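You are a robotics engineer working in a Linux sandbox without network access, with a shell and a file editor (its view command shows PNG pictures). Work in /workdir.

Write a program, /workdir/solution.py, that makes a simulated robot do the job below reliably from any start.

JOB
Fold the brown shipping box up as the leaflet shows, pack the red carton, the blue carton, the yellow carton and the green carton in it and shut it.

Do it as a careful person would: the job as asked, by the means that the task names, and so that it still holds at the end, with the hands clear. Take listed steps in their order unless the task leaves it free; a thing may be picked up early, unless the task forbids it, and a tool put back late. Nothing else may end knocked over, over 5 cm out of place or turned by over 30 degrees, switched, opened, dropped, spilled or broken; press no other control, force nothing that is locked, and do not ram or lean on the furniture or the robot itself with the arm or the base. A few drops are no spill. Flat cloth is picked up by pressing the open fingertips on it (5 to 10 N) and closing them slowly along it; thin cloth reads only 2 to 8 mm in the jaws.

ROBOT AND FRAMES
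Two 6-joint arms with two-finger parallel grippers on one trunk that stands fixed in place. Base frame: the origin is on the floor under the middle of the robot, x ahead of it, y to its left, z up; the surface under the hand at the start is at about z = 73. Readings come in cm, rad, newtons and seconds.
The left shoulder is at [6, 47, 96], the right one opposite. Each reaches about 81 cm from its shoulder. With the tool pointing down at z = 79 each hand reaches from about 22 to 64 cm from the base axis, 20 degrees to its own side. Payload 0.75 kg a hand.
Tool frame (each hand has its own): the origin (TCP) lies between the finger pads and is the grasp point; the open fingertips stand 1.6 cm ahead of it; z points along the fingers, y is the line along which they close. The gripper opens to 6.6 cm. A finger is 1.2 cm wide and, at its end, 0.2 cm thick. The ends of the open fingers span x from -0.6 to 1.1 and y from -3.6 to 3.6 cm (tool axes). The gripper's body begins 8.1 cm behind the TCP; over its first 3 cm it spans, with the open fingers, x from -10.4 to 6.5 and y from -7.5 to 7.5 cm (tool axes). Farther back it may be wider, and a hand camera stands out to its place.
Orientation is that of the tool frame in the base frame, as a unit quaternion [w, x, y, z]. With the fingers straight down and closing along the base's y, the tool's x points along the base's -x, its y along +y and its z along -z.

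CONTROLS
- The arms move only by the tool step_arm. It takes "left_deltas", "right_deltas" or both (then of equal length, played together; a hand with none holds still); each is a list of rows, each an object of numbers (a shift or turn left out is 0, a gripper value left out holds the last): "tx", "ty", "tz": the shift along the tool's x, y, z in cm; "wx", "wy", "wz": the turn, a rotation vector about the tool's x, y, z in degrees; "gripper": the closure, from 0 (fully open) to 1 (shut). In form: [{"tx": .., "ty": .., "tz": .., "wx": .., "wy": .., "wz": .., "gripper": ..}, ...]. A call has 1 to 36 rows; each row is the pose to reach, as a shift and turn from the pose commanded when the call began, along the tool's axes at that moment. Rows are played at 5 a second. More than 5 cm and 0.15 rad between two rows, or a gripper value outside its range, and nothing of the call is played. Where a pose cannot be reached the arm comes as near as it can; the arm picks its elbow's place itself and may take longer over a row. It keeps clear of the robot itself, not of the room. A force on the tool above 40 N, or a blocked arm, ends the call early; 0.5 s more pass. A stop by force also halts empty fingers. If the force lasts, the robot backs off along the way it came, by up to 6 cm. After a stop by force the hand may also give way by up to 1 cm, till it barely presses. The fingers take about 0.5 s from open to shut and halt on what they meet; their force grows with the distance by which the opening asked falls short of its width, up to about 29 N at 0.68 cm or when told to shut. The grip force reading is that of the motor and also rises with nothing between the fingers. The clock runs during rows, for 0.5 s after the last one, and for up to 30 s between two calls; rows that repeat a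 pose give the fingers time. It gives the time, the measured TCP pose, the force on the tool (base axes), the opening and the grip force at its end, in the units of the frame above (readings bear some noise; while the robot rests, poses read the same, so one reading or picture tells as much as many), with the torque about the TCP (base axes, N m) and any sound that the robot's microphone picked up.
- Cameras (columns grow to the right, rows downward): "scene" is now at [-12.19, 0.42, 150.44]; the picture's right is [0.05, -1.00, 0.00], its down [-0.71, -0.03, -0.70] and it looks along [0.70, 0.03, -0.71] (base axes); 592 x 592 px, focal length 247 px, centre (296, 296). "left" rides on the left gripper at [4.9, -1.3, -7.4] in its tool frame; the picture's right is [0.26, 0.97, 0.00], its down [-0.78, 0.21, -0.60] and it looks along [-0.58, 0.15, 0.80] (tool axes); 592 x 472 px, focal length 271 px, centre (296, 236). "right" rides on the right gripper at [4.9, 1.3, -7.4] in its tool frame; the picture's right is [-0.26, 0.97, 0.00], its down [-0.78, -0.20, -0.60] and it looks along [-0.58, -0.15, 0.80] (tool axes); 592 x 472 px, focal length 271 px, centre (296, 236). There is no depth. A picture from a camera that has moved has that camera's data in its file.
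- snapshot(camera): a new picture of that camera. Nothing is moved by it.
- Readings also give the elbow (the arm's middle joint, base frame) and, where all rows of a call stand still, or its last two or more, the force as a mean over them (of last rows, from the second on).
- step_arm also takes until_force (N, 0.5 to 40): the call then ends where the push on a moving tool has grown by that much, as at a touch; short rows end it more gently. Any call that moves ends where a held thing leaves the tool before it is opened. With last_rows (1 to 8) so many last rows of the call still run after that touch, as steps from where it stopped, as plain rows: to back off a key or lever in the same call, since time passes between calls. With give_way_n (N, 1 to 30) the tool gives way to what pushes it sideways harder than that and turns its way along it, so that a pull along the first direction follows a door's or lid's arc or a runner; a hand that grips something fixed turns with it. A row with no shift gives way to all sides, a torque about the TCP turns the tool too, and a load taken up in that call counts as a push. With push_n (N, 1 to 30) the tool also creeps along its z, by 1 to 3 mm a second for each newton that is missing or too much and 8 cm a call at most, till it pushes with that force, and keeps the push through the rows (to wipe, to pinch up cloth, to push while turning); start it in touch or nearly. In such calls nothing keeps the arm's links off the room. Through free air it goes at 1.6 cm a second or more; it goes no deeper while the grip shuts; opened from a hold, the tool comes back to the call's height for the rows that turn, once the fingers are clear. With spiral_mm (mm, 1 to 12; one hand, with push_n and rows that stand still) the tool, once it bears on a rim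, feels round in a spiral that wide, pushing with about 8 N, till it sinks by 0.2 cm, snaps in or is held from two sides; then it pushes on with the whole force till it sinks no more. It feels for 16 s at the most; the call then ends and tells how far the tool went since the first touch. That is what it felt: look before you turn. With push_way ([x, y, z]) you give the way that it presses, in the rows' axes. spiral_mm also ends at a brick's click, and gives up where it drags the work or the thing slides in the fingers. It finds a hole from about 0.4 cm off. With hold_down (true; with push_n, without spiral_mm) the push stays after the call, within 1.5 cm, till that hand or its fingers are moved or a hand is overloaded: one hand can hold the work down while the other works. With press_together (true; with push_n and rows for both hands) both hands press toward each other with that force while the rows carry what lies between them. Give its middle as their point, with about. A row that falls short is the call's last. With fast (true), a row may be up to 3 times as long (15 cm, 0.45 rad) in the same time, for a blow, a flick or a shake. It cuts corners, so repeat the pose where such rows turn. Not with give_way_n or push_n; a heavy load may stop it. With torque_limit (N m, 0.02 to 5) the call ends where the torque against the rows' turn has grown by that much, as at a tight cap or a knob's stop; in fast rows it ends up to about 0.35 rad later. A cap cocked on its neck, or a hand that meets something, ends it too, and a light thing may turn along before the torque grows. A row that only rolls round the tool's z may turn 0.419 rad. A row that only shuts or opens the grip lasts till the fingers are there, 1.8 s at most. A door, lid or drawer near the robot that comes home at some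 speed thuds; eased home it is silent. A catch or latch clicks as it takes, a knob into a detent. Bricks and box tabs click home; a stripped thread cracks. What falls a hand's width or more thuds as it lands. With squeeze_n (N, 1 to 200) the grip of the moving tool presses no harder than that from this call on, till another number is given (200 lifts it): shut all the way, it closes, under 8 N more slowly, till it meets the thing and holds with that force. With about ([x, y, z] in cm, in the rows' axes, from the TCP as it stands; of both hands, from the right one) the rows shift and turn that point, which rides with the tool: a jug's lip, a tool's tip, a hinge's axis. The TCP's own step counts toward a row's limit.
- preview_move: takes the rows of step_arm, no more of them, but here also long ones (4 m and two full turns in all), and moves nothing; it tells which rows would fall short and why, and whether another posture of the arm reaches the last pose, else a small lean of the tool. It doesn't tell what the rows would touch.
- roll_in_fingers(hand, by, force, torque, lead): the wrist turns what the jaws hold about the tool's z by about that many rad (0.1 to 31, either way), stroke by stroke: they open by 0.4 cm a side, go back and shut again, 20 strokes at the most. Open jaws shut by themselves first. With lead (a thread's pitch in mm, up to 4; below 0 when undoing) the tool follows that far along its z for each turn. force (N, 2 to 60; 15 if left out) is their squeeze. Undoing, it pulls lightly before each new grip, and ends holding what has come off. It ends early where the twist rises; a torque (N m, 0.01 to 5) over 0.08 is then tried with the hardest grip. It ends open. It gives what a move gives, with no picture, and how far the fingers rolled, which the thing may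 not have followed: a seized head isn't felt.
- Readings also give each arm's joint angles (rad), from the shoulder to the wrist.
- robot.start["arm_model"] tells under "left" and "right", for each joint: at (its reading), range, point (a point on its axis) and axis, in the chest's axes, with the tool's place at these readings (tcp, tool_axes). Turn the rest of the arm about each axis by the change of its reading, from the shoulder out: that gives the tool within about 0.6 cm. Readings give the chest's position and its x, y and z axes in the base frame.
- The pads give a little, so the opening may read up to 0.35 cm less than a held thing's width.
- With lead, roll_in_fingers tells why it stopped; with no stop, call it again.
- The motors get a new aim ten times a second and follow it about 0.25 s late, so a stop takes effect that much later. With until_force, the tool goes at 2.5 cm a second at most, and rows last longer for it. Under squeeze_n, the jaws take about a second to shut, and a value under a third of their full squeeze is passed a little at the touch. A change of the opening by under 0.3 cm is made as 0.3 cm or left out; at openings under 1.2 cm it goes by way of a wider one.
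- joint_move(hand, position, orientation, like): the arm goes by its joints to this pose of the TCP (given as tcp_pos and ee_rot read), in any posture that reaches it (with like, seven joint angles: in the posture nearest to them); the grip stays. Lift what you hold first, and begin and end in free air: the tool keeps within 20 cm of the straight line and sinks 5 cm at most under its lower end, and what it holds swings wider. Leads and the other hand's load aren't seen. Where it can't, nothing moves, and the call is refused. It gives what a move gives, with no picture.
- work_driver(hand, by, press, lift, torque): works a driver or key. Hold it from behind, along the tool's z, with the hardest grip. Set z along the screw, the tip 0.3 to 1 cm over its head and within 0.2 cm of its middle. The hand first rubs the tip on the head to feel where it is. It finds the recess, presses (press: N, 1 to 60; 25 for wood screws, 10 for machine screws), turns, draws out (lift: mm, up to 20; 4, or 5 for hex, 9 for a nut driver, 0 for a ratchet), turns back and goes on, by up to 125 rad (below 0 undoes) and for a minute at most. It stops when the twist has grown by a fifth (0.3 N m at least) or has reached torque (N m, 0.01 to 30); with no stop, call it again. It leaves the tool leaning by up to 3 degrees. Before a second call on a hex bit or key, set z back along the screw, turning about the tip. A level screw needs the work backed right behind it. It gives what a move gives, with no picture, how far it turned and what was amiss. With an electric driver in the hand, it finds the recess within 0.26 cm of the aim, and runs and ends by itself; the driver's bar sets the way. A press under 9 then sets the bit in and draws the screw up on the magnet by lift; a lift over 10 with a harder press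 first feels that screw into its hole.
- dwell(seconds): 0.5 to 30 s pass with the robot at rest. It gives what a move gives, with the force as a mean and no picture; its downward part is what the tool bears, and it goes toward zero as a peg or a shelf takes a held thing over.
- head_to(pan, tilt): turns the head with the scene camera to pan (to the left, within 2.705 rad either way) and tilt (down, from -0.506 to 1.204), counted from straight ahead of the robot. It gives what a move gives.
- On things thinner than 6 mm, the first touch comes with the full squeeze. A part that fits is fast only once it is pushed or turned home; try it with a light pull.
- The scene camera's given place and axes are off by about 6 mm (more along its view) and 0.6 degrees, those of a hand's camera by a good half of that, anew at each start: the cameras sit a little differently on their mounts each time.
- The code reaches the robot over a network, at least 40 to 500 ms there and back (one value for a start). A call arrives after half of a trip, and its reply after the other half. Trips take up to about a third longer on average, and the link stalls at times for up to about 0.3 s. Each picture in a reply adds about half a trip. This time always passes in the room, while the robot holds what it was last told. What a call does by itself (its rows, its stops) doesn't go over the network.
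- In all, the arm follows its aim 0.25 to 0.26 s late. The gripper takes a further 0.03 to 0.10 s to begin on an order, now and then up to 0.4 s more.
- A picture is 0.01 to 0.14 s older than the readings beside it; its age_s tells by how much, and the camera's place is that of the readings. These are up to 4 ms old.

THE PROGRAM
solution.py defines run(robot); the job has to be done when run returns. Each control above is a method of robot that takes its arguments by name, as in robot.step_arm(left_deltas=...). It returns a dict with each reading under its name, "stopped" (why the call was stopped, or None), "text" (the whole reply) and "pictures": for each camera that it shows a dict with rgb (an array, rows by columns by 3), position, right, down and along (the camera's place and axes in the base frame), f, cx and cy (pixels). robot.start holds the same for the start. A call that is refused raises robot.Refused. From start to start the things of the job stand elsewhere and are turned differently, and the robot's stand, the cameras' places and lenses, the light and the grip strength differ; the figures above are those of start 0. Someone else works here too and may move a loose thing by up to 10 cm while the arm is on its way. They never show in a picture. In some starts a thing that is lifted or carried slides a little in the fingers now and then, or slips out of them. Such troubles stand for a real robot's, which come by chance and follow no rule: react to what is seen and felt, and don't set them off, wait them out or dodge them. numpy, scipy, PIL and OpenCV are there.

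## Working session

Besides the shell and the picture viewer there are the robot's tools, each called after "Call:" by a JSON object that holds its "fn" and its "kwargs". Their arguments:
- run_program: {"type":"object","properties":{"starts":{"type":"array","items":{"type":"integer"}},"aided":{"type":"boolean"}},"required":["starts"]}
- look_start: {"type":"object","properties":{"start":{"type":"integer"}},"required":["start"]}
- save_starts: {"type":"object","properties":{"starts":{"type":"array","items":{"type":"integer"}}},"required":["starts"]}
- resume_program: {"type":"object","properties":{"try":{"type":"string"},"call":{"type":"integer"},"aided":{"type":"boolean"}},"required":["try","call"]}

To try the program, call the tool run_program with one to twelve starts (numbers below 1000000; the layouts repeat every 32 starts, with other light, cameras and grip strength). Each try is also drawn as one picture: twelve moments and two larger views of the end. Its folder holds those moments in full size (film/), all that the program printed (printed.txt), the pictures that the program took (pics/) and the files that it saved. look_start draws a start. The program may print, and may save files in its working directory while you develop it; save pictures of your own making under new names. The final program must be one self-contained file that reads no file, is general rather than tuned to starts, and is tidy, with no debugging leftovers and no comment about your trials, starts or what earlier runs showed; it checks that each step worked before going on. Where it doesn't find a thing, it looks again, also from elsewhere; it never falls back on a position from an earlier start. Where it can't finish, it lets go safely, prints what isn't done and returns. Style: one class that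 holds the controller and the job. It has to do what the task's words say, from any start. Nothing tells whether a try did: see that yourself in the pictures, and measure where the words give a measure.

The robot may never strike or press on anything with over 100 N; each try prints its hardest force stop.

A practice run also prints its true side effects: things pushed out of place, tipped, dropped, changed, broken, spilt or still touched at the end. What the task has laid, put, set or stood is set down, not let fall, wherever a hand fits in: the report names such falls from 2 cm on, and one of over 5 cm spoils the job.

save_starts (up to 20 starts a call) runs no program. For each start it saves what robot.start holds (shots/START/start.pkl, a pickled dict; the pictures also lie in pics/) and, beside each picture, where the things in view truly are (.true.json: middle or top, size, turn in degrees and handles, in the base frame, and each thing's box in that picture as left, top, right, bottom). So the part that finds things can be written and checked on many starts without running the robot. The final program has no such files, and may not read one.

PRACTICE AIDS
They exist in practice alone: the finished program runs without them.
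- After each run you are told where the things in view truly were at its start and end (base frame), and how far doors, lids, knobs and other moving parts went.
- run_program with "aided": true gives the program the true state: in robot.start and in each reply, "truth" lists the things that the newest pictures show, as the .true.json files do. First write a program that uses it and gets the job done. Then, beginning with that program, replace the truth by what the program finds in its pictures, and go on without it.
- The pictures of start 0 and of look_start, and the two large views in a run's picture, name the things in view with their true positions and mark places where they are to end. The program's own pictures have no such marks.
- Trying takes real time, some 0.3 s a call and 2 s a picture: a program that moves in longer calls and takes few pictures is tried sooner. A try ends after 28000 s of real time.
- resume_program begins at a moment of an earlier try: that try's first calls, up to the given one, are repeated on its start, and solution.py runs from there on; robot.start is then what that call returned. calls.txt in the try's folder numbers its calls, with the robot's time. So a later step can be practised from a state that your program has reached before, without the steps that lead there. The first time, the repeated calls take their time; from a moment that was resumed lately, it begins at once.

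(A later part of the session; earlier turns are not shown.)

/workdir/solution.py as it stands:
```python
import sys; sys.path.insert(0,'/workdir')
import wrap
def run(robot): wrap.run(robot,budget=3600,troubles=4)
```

```bash
cd /workdir && wc -l src/*.py final.py && cat sol.sh lg.sh ed.py wrap.py && ls runs | tail -20
```

```text
   248 src/1head.py
   285 src/2arm.py
   227 src/3eye.py
   193 src/4look.py
   405 src/5fold.py
   310 src/6lid.py
  1668 final.py
  3336 total
#!/bin/bash
cd /workdir; python3 build.py
printf "import sys; sys.path.insert(0,'/workdir')\nimport wrap\ndef run(robot): wrap.run(robot,$1)\n" > solution.py
#!/bin/bash
# lg.sh run from to
awk -v a=$2 -v b=$3 '{if(match($0,/#[0-9]+/)) n=substr($0,RSTART+1,RLENGTH-1)+0; if(n>=a&&n<=b) print}' /workdir/runs/$1/log.txt | sed -E 's/ +/ /g; s/\[ /[/g; s/ \]/]/g' | cut -c1-${4:-170}
def sub(f,a,b):
    s=open(f).read(); assert s.count(a)==1,(f,a,s.count(a)); open(f,'w').write(s.replace(a,b))
def span(f,a,b,new):
    s=open(f).read(); i=s.index(a); j=s.index(b,i); open(f,'w').write(s[:i]+new+s[j:])
H,A,E,L,F,D=[f'/workdir/src/{n}.py' for n in ('1head','2arm','3eye','4look','5fold','6lid')]
"""Development wrapper: logs estimates against the truth, saves checkpoints."""
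import copy,pickle,sys,time,traceback,os
import numpy as np
import final
from final import *
np.set_printoptions(precision=2,suppress=True,linewidth=200)
SH={'near wall':'nW','far wall':'fW','near front ear':'nfe','far front ear':'ffe','near back ear':'nbe','far back ear':'fbe','front':'fr','top':'top','inner':'in','back':'bk','lid':'lid','flap':'flap','near wing':'nwg','far wing':'fwg'}
def tname(name,m):
    side={'near':'right','far':'left'} if m>0 else {'near':'left','far':'right'}
    w=name.split()
    if w[0] in side: return side[w[0]]+' '+{'wall':'side','wing':'lid wing'}.get(w[1],' '.join(w[1:]))
    return {'front':'front wall','top':'wall top','inner':'inner wall','back':'back wall','lid':'lid','flap':'lid flap'}[name]
class Proxy:
    def __init__(s,robot,d): s.robot=robot; s.d=d; s.start=robot.start; s.Refused=robot.Refused
    def __getattr__(s,name):
        f=getattr(s.robot,name)
        def call(**k):
            if time.time()-s.d.t0>s.d.budget: raise KeyboardInterrupt
            s.d.n+=1; t=time.time(); r=f(**k); s.d.spent[name]=s.d.spent.get(name,0)+np.array([1,time.time()-t]); s.d.after(name,k,r); return r
        return call
SKIP=('robot','out','marks','file','depth','shots','stop_at','t0','budget','spent','troubles')
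class Dev(BoxPacker):
    def __init__(s,robot,src=None):
        s.n=0; s.truth={}; s.marks={}; s.out={}; s.file=open('log.txt','w',buffering=1); s.depth=0; s.stage=0; s.stop_at=None; s.newest={}
        if robot.start['time']>.1:
            old=pickle.load(open(f'/workdir/runs/{src}/marks.pkl','rb'))
            n=max(k for k,v in old['out'].items() if v['time']<=robot.start['time']+.02)
            s.marks={k:v for k,v in old['marks'].items() if k<=n}; s.out={k:v for k,v in old['out'].items() if k<=n}
            s.adrift=set(HANDS); s.__dict__.update(copy.deepcopy(s.marks[n])); s.robot=Proxy(robot,s); s.say(f'resumed {src} at {n} stage {s.stage}')
        else:
            s.take(robot.start); BoxPacker.__init__(s,Proxy(robot,s))
    def say(s,*a): print(*a); print(*a,file=s.file)
    def note(s,*a): print(' '*s.depth+' '.join(map(str,a)),file=s.file)
    def mark(s):
        s.reading={k:v for k,v in s.reading.items() if k not in('pictures','truth','arm_model')}
        s.marks[s.n]=copy.deepcopy({k:v for k,v in s.__dict__.items() if k not in SKIP and not callable(v)})
    def take(s,r):
        s.newest={t['name'].replace('brown shipping box','').strip() or 'box':t for t in r.get('truth') or []}
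        s.truth.update(s.newest)
    def tplace(s):
        b=s.truth['box']; return np.array([b['centre'][0],s.mirror*b['centre'][1],(b['yaw'] if s.mirror>0 else 180-b['yaw'])%360])
    def tangle(s,k): return s.truth.get(tname(k,s.mirror),{}).get('now',np.nan)
    def tstr(s):
        if 'box' not in s.truth: return ''
        return f"{s.tplace()} t{s.truth['box']['tilt']} "+' '.join(f"{SH[k]}={s.tangle(k):.0f}{'' if tname(k,s.mirror) in s.newest else '?'}" for k in CREASES if abs(s.tangle(k))>=1.5)
    def estr(s):
        if 'box' not in s.truth: return f'{s.state[PLACE]} '+' '.join(f'{SH[k]}={s.angle(k):.0f}' for k in CREASES if abs(s.angle(k))>=1.5)
        return f"err {s.state[PLACE]-s.tplace()} "+' '.join(f"{SH[k]}={s.angle(k):.0f}/{s.tangle(k):.0f}" for k in CREASES if abs(s.angle(k)-s.tangle(k))>2.5)
    def after(s,name,k,r):
        s.take(r); o=f'#{s.n} '
        s.out[s.n]=dict(time=r['time'] if 'time' in r else np.nan,name=name,truth=s.newest,reading={a:b for a,b in r.items() if a not in('pictures','truth','text')},
                        args={a:b for a,b in k.items() if 'deltas' not in a})
        odd=[l for l in r['text'].split('\n') if l and not l.startswith(('time','left_','right_','chest','head','left joints','right joints','truth','stops so far','stopped in'))]
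        if name=='snapshot': o+='snap '+k['camera']; odd=[]
        else:
            old=s.reading; s.reading=r
            for h in HANDS:
                if h+'_deltas' in k:
                    p=s.reached(h); o+=f"{h[0].upper()}{len(k[h+'_deltas'])} {p.tip} e{p.tip-s.aimed(h).tip} F{(np.array(r[h+'_contact_force'])@s.box_frame()[1]).round(0)} w{p.gap:.1f}/{r[h+'_finger_force']:.0f} "
            s.reading=old
        s.note(o,'|',s.tstr())
        if odd or r.get('stopped'): s.note('  !!',s.n,(r.get('stopped') or '')[:150],odd)
    def play(s,*a,**k): s.mark(); return BoxPacker.play(s,*a,**k)
    def snap(s,*a): s.mark(); return BoxPacker.snap(s,*a)
    def wait(s,*a): s.mark(); return BoxPacker.wait(s,*a)
    def match_box(s,shot,state):
        f=BoxPacker.match_box(s,shot,state); s.note(f'  fit {shot.name} {f.support}/{f.conflict} d{f.state[PLACE]-s.state[PLACE]} dq{abs(f.state[:12]-s.state[:12]).max()*57.3:.2f}'); return f
    def accept(s,f): BoxPacker.accept(s,f); s.note('  ->',s.estr())
    def choose(s,hand,way,options,enough=.2,neighbour=None):
        o=BoxPacker.choose(s,hand,way,options,enough,neighbour)
        if not isinstance(o,Pose): s.note('  option',o,round(s.room(hand,way(o),neighbour),2))
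        return o
    def spot_carton(s,shot,name):
        o,p=BoxPacker.spot_carton(s,shot,name); t=s.truth.get(name+' carton')
        if p is not None: s.note(f'  {name} {o:.2f} {p}',*([f"true {t['centre']} {t['yaw']} t{t['tilt']}"] if t else []))
        return o,p
    def until(s,aim,done,step,*a,**k):
        def step2():
            if s.stop_at and s.stop_at in aim: raise KeyboardInterrupt
            s.note(f'@@ {s.n} {aim} | {s.estr()}')
            try: step()
            except RuntimeError as e: s.note('TROUBLE',e,[f.name for f in traceback.extract_tb(e.__traceback__) if f.name not in('traced','step2')]); s.troubles-=1; s.say('TROUBLE',e); raise (e if s.troubles>0 else KeyboardInterrupt)
        return BoxPacker.until(s,aim,done,step2,*a,**k)
    def stages(s):
        def staged(k,name,f):
            def g():
                s.stage=k
                if s.stop_at and s.stop_at in name: raise KeyboardInterrupt
                s.say(f"== {s.n} {name} t={s.reading['time']:.0f} real {time.time()-s.t0:.0f} | {s.tstr()}"); f()
            return name,g
        return [staged(k,*st) for k,st in enumerate(BoxPacker.stages(s))][s.stage:]
    def save(s): s.mark(); pickle.dump(dict(marks=s.marks,out=s.out),open('marks.pkl','wb'))
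def trace(name):
    f=getattr(BoxPacker,name)
    def traced(s,*a,**k):
        s.note('>',name,*[x for x in a if isinstance(x,(str,int,float,np.ndarray))]); s.depth+=1
        try: return f(s,*a,**k)
        finally: s.depth-=1
    setattr(Dev,name,traced)
for name in vars(BoxPacker):
    if name in 'ease_wall survey approach hold_down grip_wall slide drag carry bite pinch start_near_wall start_far_wall twist_ear fork_up crease_front roll_front press_front lift_lid fold_in_air overfold_wing move_carton find_cartons stand_lid_up gauge_lid tuck_lid let_go free_place'.split(): trace(name)
def run(robot,src=None,stop=None,do=None,budget=3000,troubles=99):
    d=Dev(robot,src); d.stop_at=stop; d.t0=time.time(); d.budget=budget; d.spent={}; d.troubles=troubles
    try: (do or Dev.work)(d)
    except KeyboardInterrupt: pass
    except Exception: d.say(traceback.format_exc())
    finally: d.say(f'end {d.n} real {time.time()-d.t0:.0f} cpu {time.process_time():.0f} {d.spent} | {d.tstr()} | {d.estr()}'); d.save()
072_start0
073_start0
074_start0
074_start7
075_start0
075_start25
075_start7
076_start25
077_start0
077_start12
077_start25
078_start25
079_start25
080_start25
081_start0
081_start12
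081_start16
081_start2
081_start25
081_start7
```

```bash
cd /workdir && cat src/1head.py src/2arm.py
```

```text
"""Folds a flat shipping box up, packs four cartons in it and shuts it.

Lengths are in cm and angles in degrees, but for those of the joints. Poses are given in the box's
frame: its origin is on the table under the middle of the box's floor, X points to the side wall
nearer to the robot, Y to the lid and Z up. The frame is a mirrored one where the lid lies to the
robot's left, so the same moves serve either way. The "fore" hand is the one at the front wall, the
"rear" hand the one at the lid.

One Kalman filter holds the errors of the joint readings and camera mounts, the box's place and the
angle of each crease. It is fed with the outline of the card against the table.
"""
import re
from collections import namedtuple
from contextlib import suppress
from functools import partial
from itertools import cycle
from types import SimpleNamespace

import cv2
import numpy as np
from scipy.optimize import minimize
from scipy.spatial import cKDTree
from scipy.spatial.transform import Rotation

X, Y, Z = np.eye(3)
TABLE = 73.0
HANDS = ("left", "right")
JOINTS = [0, 1, 3, 4, 5, 6]
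JAW = 6.6
TIP = np.array([0.43, 0, 1.6])  # middle of the fingers' ends in the tool frame
TIP_HALF_WIDTH = 0.55
LEAD = np.array([[3, 6.5, 2.5, 3, 4, 3.5], [-3, -5, -12.5, -3, -4, -3.5]]) / 1000  # rad that a joint trails, either way
LEAD_PER_REACH = np.outer([-0.245, -0.83], np.eye(6)[1]) / 1000
STIFFNESS = np.array([200, 270, 270, 60, 75, 40])  # N m per rad

Pose = namedtuple("Pose", "tip tool gap push", defaults=(JAW, np.zeros(3)))
Panel = namedtuple("Panel", "parent hinge out pieces")


def unit(vector):
    return np.asarray(vector) / np.linalg.norm(vector)


def cos_sin(degrees):
    return np.cos(np.radians(degrees)), np.sin(np.radians(degrees))


def bearing(x, y):
    return np.degrees(np.arctan2(y, x))


def turn(vector):
    """The rotation matrix of a rotation vector."""
    angle = np.sqrt(vector @ vector)
    if angle < 1e-12:
        return np.eye(3)
    x, y, z = vector / angle
    skew = np.array([[0, -z, y], [z, 0, -x], [-y, x, 0]])
    return np.eye(3) + np.sin(angle) * skew + (1 - np.cos(angle)) * (skew @ skew)


def about(axis, degrees):
    return turn(unit(axis) * np.radians(degrees))


def spin(start, end):
    """The rotation vector from one set of axes to another, along the first."""
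    return Rotation.from_matrix(start.T @ end).as_rotvec()


def frame(z, x):
    z = unit(z)
    x = unit(x - z * (x @ z))
    return np.column_stack([x, np.cross(z, x), z])


def twist(axis, point):
    return np.concatenate([axis, np.cross(point, axis)], axis=-1)


def posed(point, along, side, style, gap=JAW, push=np.zeros(3)):
    """Fingers that reach along one direction to a point and close across it and the side direction.

    style is (lean, flip): the hand leans toward the side, and has its camera there if flip is 1.
    """
    c, s = cos_sin(style[0])
    tool = frame(along * c - side * s, style[1] * (side * c + along * s))
    return Pose(point - along * TIP_HALF_WIDTH * abs(s), tool, gap, push)


def jaw(hinge, out, side, style, x, z, tilt, gap, down=0, inward=0, squeeze=0, finger=1):
    """Jaws across a crease, the outer (1) or inner (-1) fingertip x outside it and z above it."""
    c, s = cos_sin(tilt)
    point = hinge + out * x + Z * z - finger * (out * c + Z * s) * gap / 2
    return posed(point, out * s - Z * c, side, style, max(0, gap - squeeze), -down * Z - inward * out)


def moved(pose, shift):
    return pose._replace(tip=pose.tip + shift)


def swung(pose, point, axis, degrees):
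    rotation = about(axis, degrees)
    return pose._replace(tip=point + rotation @ (pose.tip - point), tool=rotation @ pose.tool)


def pressed(pose, force):
    return pose._replace(push=-force * Z)


def between(start, end, share):
    tool = start.tool @ turn(share * spin(start.tool, end.tool))
    tip, gap, push = (a + share * (b - a) for a, b in
                      ((start.tip, end.tip), (start.gap, end.gap), (start.push, end.push)))
    return Pose(tip, tool, gap, push)


def shares(pairs, step, swing):
    """Where to divide the lines between pairs of poses so that no part of any is too long."""
    count = max(max(np.linalg.norm(end.tip - start.tip) / step, np.linalg.norm(spin(start.tool, end.tool)) / swing,
                    np.linalg.norm(end.push - start.push) / 5) for start, end in pairs)
    return np.linspace(0, 1, 2 + int(count - 1e-3))[1:]


def styles(*leans, flips=(1, -1)):
    return [(lean, flip) for lean in leans for flip in flips]


def block(x, y, depth):
    spans = [np.linspace(a, b, int(abs(b - a) / 1.6) + 2) for a, b in (x, y, (-depth[0], -depth[1]))]
    grid = np.array(np.meshgrid(*spans)).reshape(3, -1).T
    return grid[((grid == grid.min(0)) | (grid == grid.max(0))).any(1)]


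BODY = np.vstack([block((-3.4, 2.6), (-7.5, 7.5), (9, 11.5)), block((-10.8, 2.6), (-3.2, 3.2), (11, 16)),
                  block((2.6, 6.1), (-3, 3), (8.5, 11.5)), block((-3.7, 2.9), (-3.3, 3.3), (16, 24))])
FINGER = np.array([[i * (TIP_HALF_WIDTH + 0.31 * min(d, 7)), j * (0.2 + 0.38 * min(d, 7)), -d]
                   for d in np.arange(0, 9, 0.8) for i in (-1, 0, 1) for j in (0, 1)])
FINGER_OUTLINE = np.array([[1.12, 1.35, -3], [0.52, 0, 0], [-0.52, 0, 0], [-1.51, 0.26, -3]])


def hull(pose):
    """Points on the outside of a gripper."""
    finger = FINGER + pose.gap / 2 * Y
    return pose.tip + np.vstack([finger, finger * [1, -1, 1], BODY]) @ pose.tool.T


def mirrored(outline):
    return [(-x, y) for x, y in outline[::-1]]


def whole(half):
    return half + mirrored(half)


CARD = 0.3
HALF_LENGTH, HALF_WIDTH, WALL, LID, FLAP, WING = 9.65, 8.15, 4.78, 15.3, 3.95, 3.8
TAB = [(3.5, -17.9), (3.7, -18.25), (6.8, -18.25), (7, -17.9)]
PANELS = {
    "floor": Panel(None, (0, 0), None, [whole([(9.65, -8.15), (9.65, 8.15)])]),
    "front": Panel("floor", (0, -8.15), -Y, [whole([(9.8, -12.95), (9.8, -8.15)])]),
    "top": Panel("front", (0, -12.95), -Y, [whole([(9.3, -13.65), (9.3, -12.95)])]),
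    "inner": Panel("top", (0, -13.65), -Y, [whole([(9.05, -17.95), (9.3, -13.65)]), TAB, mirrored(TAB)]),
    "back": Panel("floor", (0, 8.15), Y, [whole([(9.8, 8.15), (9.8, 12.95)])]),
    "lid": Panel("back", (0, 12.95), Y, [whole([(9.2, 12.95), (9.2, 28.25)])]),
    "flap": Panel("lid", (0, 28.25), Y, [whole([(8.6, 28.25), (7.45, 32.2)])]),
    "near wall": Panel("floor", (9.65, 0), X, [[(9.65, -7.8), (14.43, -7.8), (14.43, 7.8), (9.65, 7.8)]]),
    "near front ear": Panel("near wall", (12, -7.8), -Y,
                            [[(10, -7.8), (10, -13.52), (13.2, -13.52), (14.22, -11.55), (14.25, -7.8)]]),
    "near back ear": Panel("near wall", (12, 7.8), Y,
                           [[(14.25, 7.8), (14.25, 11.4), (13.15, 13.35), (10, 13.35), (10, 7.8)]]),
    "near wing": Panel("lid", (9.2, 21.5), X, [[(9.2, 13.3), (9.7, 13.6), (10.6, 14.3), (11.5, 15.3),
                                                (12.3, 16.6), (13, 18.05), (13, 26.1), (9.2, 27.7)]]),
}
PANELS.update({
    name.replace("near", "far"): Panel(p.parent.replace("near", "far"), (-p.hinge[0], p.hinge[1]),
                                       p.out * [-1, 1, 1], [mirrored(p.pieces[0])])
    for name, p in PANELS.items() if "near" in name})
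CREASES = list(PANELS)[1:]
SIDE_WALLS = ("near wall", "far wall")
EARS = ("near front ear", "far front ear", "near back ear", "far back ear")


def panel_frames(angles):
    """For each panel, the rotation and shift that take it from the flat blank to where it stands."""
    frames = {"floor": (np.eye(3), np.zeros(3))}
    for name in CREASES:
        panel = PANELS[name]
        rotation, shift = frames[panel.parent]
        hinge, fold = np.array([*panel.hinge, CARD / 2]), about(np.cross(panel.out, Z), angles[name])
        frames[name] = rotation @ fold, shift + rotation @ (hinge - fold @ hinge)
    return frames


def lineage(name):
    return [name] + lineage(PANELS[name].parent) if name != "floor" else []


def prism(outline, height):
    return np.array([(x, y, z) for z in (0, height) for x, y in outline], float)


CARTONS = {"red": (4.4, 4.4, 2.4), "blue": (5.6, 3.8, 2.4), "yellow": (6.0, 3.4, 1.8), "green": (7.8, 2.8, 2.2)}
WALL_LEANS = (22, 26, 18, 42, 34, 10, 0, 50)
SLOTS = {"red": (-3.4, 2.6), "blue": (3, 2.8), "yellow": (-4.3, -2.9), "green": (3.5, -3)}  # nearer, to the left
TABLE_COLOUR = np.array([0.85, 1, 0.87])

# Places (x, y, yaw) of the box at which the arms can reach what they work on
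FLAT_SPOT = np.array([42.5, 3, 180])
WALL_SPOT = np.array([39, 6.5, 180])
EAR_SPOT = np.array([37.3, 0.6, 177])
FRONT_SPOT = np.array([39, 2, 178])
LID_SPOT = np.array([40, 9, 176])
FOLD_SPOTS = {"far wing": np.array([40, 6, 155]), "near wing": np.array([46, 5, 180]), "flap": np.array([40, 4, 182])}
SWEEP_SPOT = np.array([40, 4, 182])
PACK_SPOT = np.array([37.5, 0.5, 180])
SHUT_SPOT = np.array([39.7, 14.7, 183])

# Where each unknown stands in the filter's state
OFFSET = {"left": slice(0, 6), "right": slice(6, 12)}
MOUNT = {"left": slice(12, 18), "right": slice(18, 24), "scene": slice(24, 30)}
JITTER = slice(30, 36)
PLACE = slice(36, 39)
ANGLE = {name: 39 + k for k, name in enumerate(CREASES)}
FIRST_DOUBT = np.array([0.05] * 12 + ([0.25, 0.25, 0.45] + [0.005] * 3) * 2 + [0.5, 0.5, 0.9] + [0.01] * 3
                       + [0.04] * 3 + [0.0015] * 3 + [20, 20, 50] + [0.3] * len(CREASES))


class BoxPacker:
    """The controller and the job."""

    def __init__(self, robot):
        self.robot = robot
        self.reading = robot.start
        self.state = np.zeros(len(FIRST_DOUBT))
        self.spread = np.diag(FIRST_DOUBT ** 2)
        self.mirror, self.fore, self.rear = 1, "left", "right"
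        self.model = {hand: self.arm_model(hand) for hand in HANDS}
        self.sent = {hand: self.read_pose(hand) for hand in HANDS}
        self.aim = {hand: self.joints(hand) for hand in HANDS}
        self.gap = {hand: self.width(hand) for hand in HANDS}
        self.push = {hand: np.zeros(3) for hand in HANDS}
        self.heading = {hand: np.zeros(6) for hand in HANDS}
        self.adrift = set(HANDS)
        self.mount = {hand: self.camera_mount(hand) for hand in HANDS}
        self.balance = {name: self.white_balance(picture) for name, picture in robot.start["pictures"].items()}
        self.holding = {}
        self.cartons = {}

    # Readings and frames

    def read_pose(self, hand):
        w, x, y, z = self.reading[hand + "_ee_rot"]
        return np.array(self.reading[hand + "_tcp_pos"]), Rotation.from_quat([x, y, z, w]).as_matrix()

    def joints(self, hand):
        return np.array(self.reading[hand + "_joint angles"])[JOINTS]

    def width(self, hand):
        return self.reading[hand + "_gripper_width"]

    def other(self, hand):
        return HANDS[hand == "left"]

    def own_side(self, hand):
        return -Y if hand == self.fore else Y

    def angle(self, name):
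        return self.state[ANGLE[name]]

    def angles(self, **changed):
        return {name: self.angle(name) for name in CREASES} | changed

    def box_frame(self, place=None):
        """Origin and axes of the box's frame; a place is (x, y, yaw) as if the lid lay to the right."""
        x, y, yaw = self.state[PLACE] if place is None else place
        return np.array([x, self.mirror * y, TABLE]), about(Z, yaw) * [[1], [self.mirror], [1]]

    def to_base(self, pose, place=None):
        origin, axes = self.box_frame(place)
        return Pose(origin + axes @ pose.tip, axes @ pose.tool * [1, self.mirror, 1], pose.gap, axes @ pose.push)

    def to_box(self, pose):
        origin, axes = self.box_frame()
        return Pose((pose.tip - origin) @ axes, axes.T @ pose.tool * [1, self.mirror, 1], pose.gap, pose.push @ axes)

    def aimed(self, hand):
        tip, tool = self.forward(hand, self.aim[hand] + self.state[OFFSET[hand]])[:2]
        return self.to_box(Pose(tip, tool, self.gap[hand], self.push[hand]))

    def reached(self, hand):
        tip, tool = self.forward(hand, self.joints(hand) + self.state[OFFSET[hand]])[:2]
        return self.to_box(Pose(tip, tool, self.width(hand)))

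    # Kinematics, in the base frame

    def arm_model(self, hand):
        given, chest = self.robot.start["arm_model"][hand], np.array(self.robot.start["chest position"])
        tool = Rotation.from_matrix(np.array(given["tool_axes"]).T).as_matrix()
        return SimpleNamespace(
            at=np.array(given["at"])[JOINTS], range=np.array(given["range"])[JOINTS],
            points=np.array(given["point"])[JOINTS] + chest, axes=[unit(given["axis"][j]) for j in JOINTS],
            tip=np.array(given["tcp"]) + chest + tool @ TIP, tool=tool)

    def forward(self, hand, q):
        """The fingertips' place, the tool's axes and the Jacobian."""
        model, rotation, shift, axes, points = self.model[hand], np.eye(3), np.zeros(3), [], []
        for axis, point, angle in zip(model.axes, model.points, q - model.at):
            axes.append(rotation @ axis)
            points.append(rotation @ point + shift)
            rotation = rotation @ turn(axis * angle)
            shift = points[-1] - rotation @ point
        tip = rotation @ model.tip + shift
        return tip, rotation @ model.tool, np.hstack([np.cross(axes, tip - np.array(points)), axes]).T

    def limits(self, hand):
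        low, high = (self.model[hand].range + self.state[OFFSET[hand], None] + [0.04, -0.04]).T
        low[2], low[4] = 0.25, 0.05  # off the straight elbow and the straight wrist
        return low, high

    def inverse(self, hand, pose, q):
        """Joint angles near q for a pose, and their slack, which is below 0 where it is out of reach."""
        low, high = self.limits(hand)
        weight = np.array([1, 1, 1, 10, 10, 10])
        for _ in range(30):
            tip, tool, jacobian = self.forward(hand, q)
            error = np.concatenate([pose.tip - tip, tool @ spin(tool, pose.tool)]) * weight
            if np.linalg.norm(error) < 0.01:
                return q, min((q - low).min(), (high - q).min())
            jacobian = jacobian * weight[:, None]
            step = np.linalg.solve(jacobian.T @ jacobian + 0.1 * np.eye(6), jacobian.T @ error)
            q = np.clip(q + step * min(1, 0.4 / abs(step).max()), low, high)
        return q, -np.linalg.norm(error)

    def posture(self, hand, pose):
        model, found = self.model[hand], []
        wrist, home = pose.tip - 21 * pose.tool[:, 2] - model.points[0], model.points[4] - model.points[0]
        waist = model.at[0] + np.radians(bearing(*wrist[:2]) - bearing(*home[:2])) * model.axes[0][2]
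        for forearm in (0, 1.3, -1.3):
            q = np.array([waist, 0.7, 1.4, forearm, 1.0, 0])
            x = self.forward(hand, q)[1].T @ pose.tool[:, 0]
            q[5] = np.arctan2(x[1], x[0]) * np.sign(model.axes[5] @ model.tool[:, 2])
            found.append(self.inverse(hand, pose, q))
            if found[-1][1] >= 0:
                break
        return max(found, key=lambda result: result[1])

    def trunk_gap(self, hand, q, gap):
        """How far the gripper keeps from the robot's trunk, by the readings that the robot goes by."""
        points = hull(Pose(*self.forward(hand, q - self.state[OFFSET[hand]])[:2], gap))
        return np.maximum(points[:, 0] - 18, points[:, 2] - 83.2).min()

    # Moving

    def room(self, hand, way, neighbour=None):
        """The least slack along a way: in the joints, and to the trunk, the table and the other hand."""
        way = [self.to_base(pose) for pose in way]
        others = cKDTree(hull(self.to_base(neighbour or self.aimed(self.other(hand)))))
        q, least = self.posture(hand, way[0])
        for start, end in zip(way[:1] + way, way):
            for share in shares([(pressed(start, 0), pressed(end, 0))], 4, 0.2):
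                if least < 0:
                    return least
                pose = between(start, end, share)
                q, slack = self.inverse(hand, pose, q)
                points = hull(pose)
                least = min(least, slack, self.trunk_gap(hand, q, pose.gap) / 3,
                            (points[-len(BODY):, 2].min() - TABLE) / 3,
                            (others.query(points, distance_upper_bound=6)[0].min() - 1.5) / 8)
        return least

    def choose(self, hand, way, options, enough=0.2, neighbour=None):
        """The first option whose way leaves enough room, else the roomiest."""
        rooms = []
        for option in options:
            rooms.append(self.room(hand, way(option), neighbour))
            if rooms[-1] > enough:
                break
        if max(rooms) < 0:
            raise RuntimeError(f"the {hand} hand has no room")
        return options[int(np.argmax(rooms))]

    def move(self, ways, step=2.2, swing=0.1, **options):
        """Takes each hand in straight lines through its poses, both in step."""
        last = {hand: self.aimed(hand) for hand in ways}
        q = {hand: self.aim[hand] + self.state[OFFSET[hand]] for hand in ways}
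        rows = {hand: [] for hand in ways}
        for k in range(max(map(len, ways.values()))):
            goal = {hand: way[min(k, len(way) - 1)] for hand, way in ways.items()}
            for share in shares([(last[hand], goal[hand]) for hand in ways], step, swing):
                for hand in ways:
                    pose = self.to_base(between(last[hand], goal[hand], share))
                    q[hand], slack = self.inverse(hand, pose, q[hand])
                    if slack < -0.4:
                        raise RuntimeError(f"the {hand} hand cannot reach that far")
                    rows[hand].append((q[hand], 0 if goal[hand].gap == 0 and pose.gap < 0.8 else pose.gap, pose.push))
            last = goal
        self.play(rows, **options)

    def go(self, hand, *way, **options):
        self.move({hand: list(way)}, **options)

    def command(self, hand, q, gap, push):
        """The TCP pose to ask for: ahead of the joints' friction, and as far beyond as the push needs."""
        aim = q - self.state[OFFSET[hand]]
        self.heading[hand] = np.clip(self.heading[hand] + (aim - self.aim[hand]) / 0.002, -1, 1)
        self.aim[hand], self.gap[hand], self.push[hand] = aim, gap, push
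        tip, tool, jacobian = self.forward(hand, q)
        reach = np.hypot(*(tip - 15 * tool[:, 2] - self.model[hand].points[0])[:2])
        rising, falling = LEAD + LEAD_PER_REACH * reach
        lead = (rising + falling + self.heading[hand] * (rising - falling)) / 2
        bend = push @ jacobian[:3] / 100 / STIFFNESS
        tip, tool = self.forward(hand, aim + lead + bend)[:2]
        return Pose(tip - tool @ TIP, tool, gap)

    def delta(self, hand, pose):
        place, tool = self.sent[hand]
        closure = np.clip(round(20 - 20 * pose.gap / JAW) / 20, 0, 1)
        values = [*(pose.tip - place) @ tool, *np.degrees(spin(tool, pose.tool)), closure]
        return dict(zip(("tx", "ty", "tz", "wx", "wy", "wz", "gripper"), map(float, values)))

    def play(self, rows, **options):
        """Sends rows of (joint angles, gap, push). Card that slips out of the jaws is no reason to stop."""
        queue, last = {hand: [] for hand in rows}, {hand: Pose(*self.sent[hand]) for hand in rows}
        for step in zip(*rows.values()):
            goal = {hand: self.command(hand, *row) for hand, row in zip(rows, step)}
            limits = (14, 0.42) if "fast" in options else (4.8, 0.14)
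            for share in shares([(last[hand], goal[hand]) for hand in rows], *limits):
                for hand in rows:
                    queue[hand].append(between(last[hand], goal[hand], share)._replace(gap=goal[hand].gap))
            last = goal
        while any(queue.values()):
            deltas = {hand + "_deltas": [self.delta(hand, pose) for pose in way[:36]] for hand, way in queue.items()}
            try:
                self.reading = self.robot.step_arm(**deltas, **options)
            except self.robot.Refused as refusal:
                self.halt(f"a move was refused: {refusal}")
            stop = self.reading["stopped"] or ""
            shortfalls = re.findall(r"short by ([\d.]+) cm and ([\d.]+) rad", self.reading["text"])
            if stop or shortfalls:
                self.adrift = set(HANDS)
            if "left the tool" in stop:
                done, count = int(re.search(r"row (\d+)", stop).group(1)) - 1, max(map(len, queue.values()))
                for hand in HANDS:
                    rest = queue.get(hand, [Pose(*self.sent[hand], self.gap[hand])] * count)[done:]
                    self.sent[hand] = self.read_pose(hand)
                    queue[hand] = [between(Pose(*self.sent[hand], rest[0].gap), rest[0], 0.5)] + rest
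            elif stop:
                self.sent = {hand: self.read_pose(hand) for hand in HANDS}
                self.halt(stop)
            else:
                self.sent.update({hand: way[:36][-1][:2] for hand, way in queue.items()})
                queue = {hand: way[36:] for hand, way in queue.items()}
                if any(float(shift) > 1.2 or float(angle) > 0.15 for shift, angle in shortfalls):
                    self.halt("a pose was out of reach")

    def halt(self, reason):
        for hand in HANDS:
            self.aim[hand], self.push[hand], self.heading[hand] = self.joints(hand), np.zeros(3), np.zeros(6)
        raise RuntimeError(reason)

    def anchor(self, hand):
        """Rows count from the commanded pose, which a stop leaves uncertain; a joint move sets it anew."""
        if hand in self.adrift:
            place, tool = self.sent[hand]
            with suppress(self.robot.Refused):
                self.reading = self.robot.joint_move(
                    hand=hand, position=place.tolist(), like=list(self.reading[hand + "_joint angles"]),
                    orientation=np.roll(Rotation.from_matrix(tool).as_quat(), 1).tolist())
                self.adrift.remove(hand)

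    def wait(self, seconds):
        self.reading = self.robot.dwell(seconds=seconds)

    def arc(self, hand, start, end):
        """Rows that go by the joints from one pose to another, and not below the line between them."""
        start, end = self.to_base(start), self.to_base(end)
        first, reach = self.inverse(hand, start, self.aim[hand] + self.state[OFFSET[hand]])
        final, slack = self.posture(hand, end)
        if min(reach, slack) < -0.2:
            return []
        rows, last = [], start
        for share in np.linspace(0, 1, 161)[1:]:
            q, line = first + share * (final - first), between(start, end, share)
            pose = Pose(*self.forward(hand, q)[:2])
            if (share == 1 or np.linalg.norm(pose.tip - last.tip) > 3.5
                    or np.linalg.norm(spin(last.tool, pose.tool)) > 0.14):
                last = pose
                q = self.inverse(hand, moved(pose, max(0, line.tip[2] - pose.tip[2]) * Z), q)[0]
                rows.append((q, line.gap, np.zeros(3)))
        return rows

    def card_points(self):
        origin, axes = self.box_frame()
        points = []
        for name, (rotation, shift) in panel_frames(self.angles()).items():
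            corners = prism(PANELS[name].pieces[0], CARD)
            (x0, y0, _), (x1, y1, _) = corners.min(0), corners.max(0)
            points.append(block((x0, x1), (y0, y1), (0, -CARD)) @ rotation.T + shift)
        return origin + np.vstack(points) @ axes.T

    def travel(self, hand, goal):
        """Goes through free air to a pose, on the lowest level that clears the box and the other hand."""
        obstacles = cKDTree(np.vstack([self.card_points(), hull(self.to_base(self.aimed(self.other(hand))))]))

        def clearance(q, gap, _):
            points = hull(Pose(*self.forward(hand, q)[:2], gap))
            return min(obstacles.query(points, distance_upper_bound=5)[0].min(), self.trunk_gap(hand, q, gap) + 1.5,
                       points[-len(BODY):, 2].min() - TABLE, 2.5)

        here, routes = pressed(self.aimed(hand), 0), []
        for level in (8, 12, 17, 23, 29):
            start, end = (moved(pose, max(0, level - pose.tip[2]) * Z) for pose in (here, goal))
            rows = self.arc(hand, start, end)
            if rows:
                routes.append((min(clearance(*row) for row in rows), start, rows))
                if routes[-1][0] >= 2.5:
                    break
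        if not routes:
            raise RuntimeError(f"the {hand} hand finds no way")
        _, start, rows = max(routes, key=lambda route: route[0])
        if start.tip[2] > here.tip[2] + 0.5:
            self.go(hand, start)
        self.anchor(hand)
        self.play({hand: rows + rows[-1:]}, squeeze_n=200, fast=True)
        if np.linalg.norm(self.aimed(hand).tip - goal.tip) > 0.1:
            self.go(hand, goal)

    def park(self, hand):
        left = 1 if hand == "left" else -1
        goal = self.to_box(Pose(np.array([30, 33 * left, TABLE + 19]), frame(-Z, left * Y)))
        if np.linalg.norm(self.aimed(hand).tip - goal.tip) > 3:
            self.travel(hand, goal)
```

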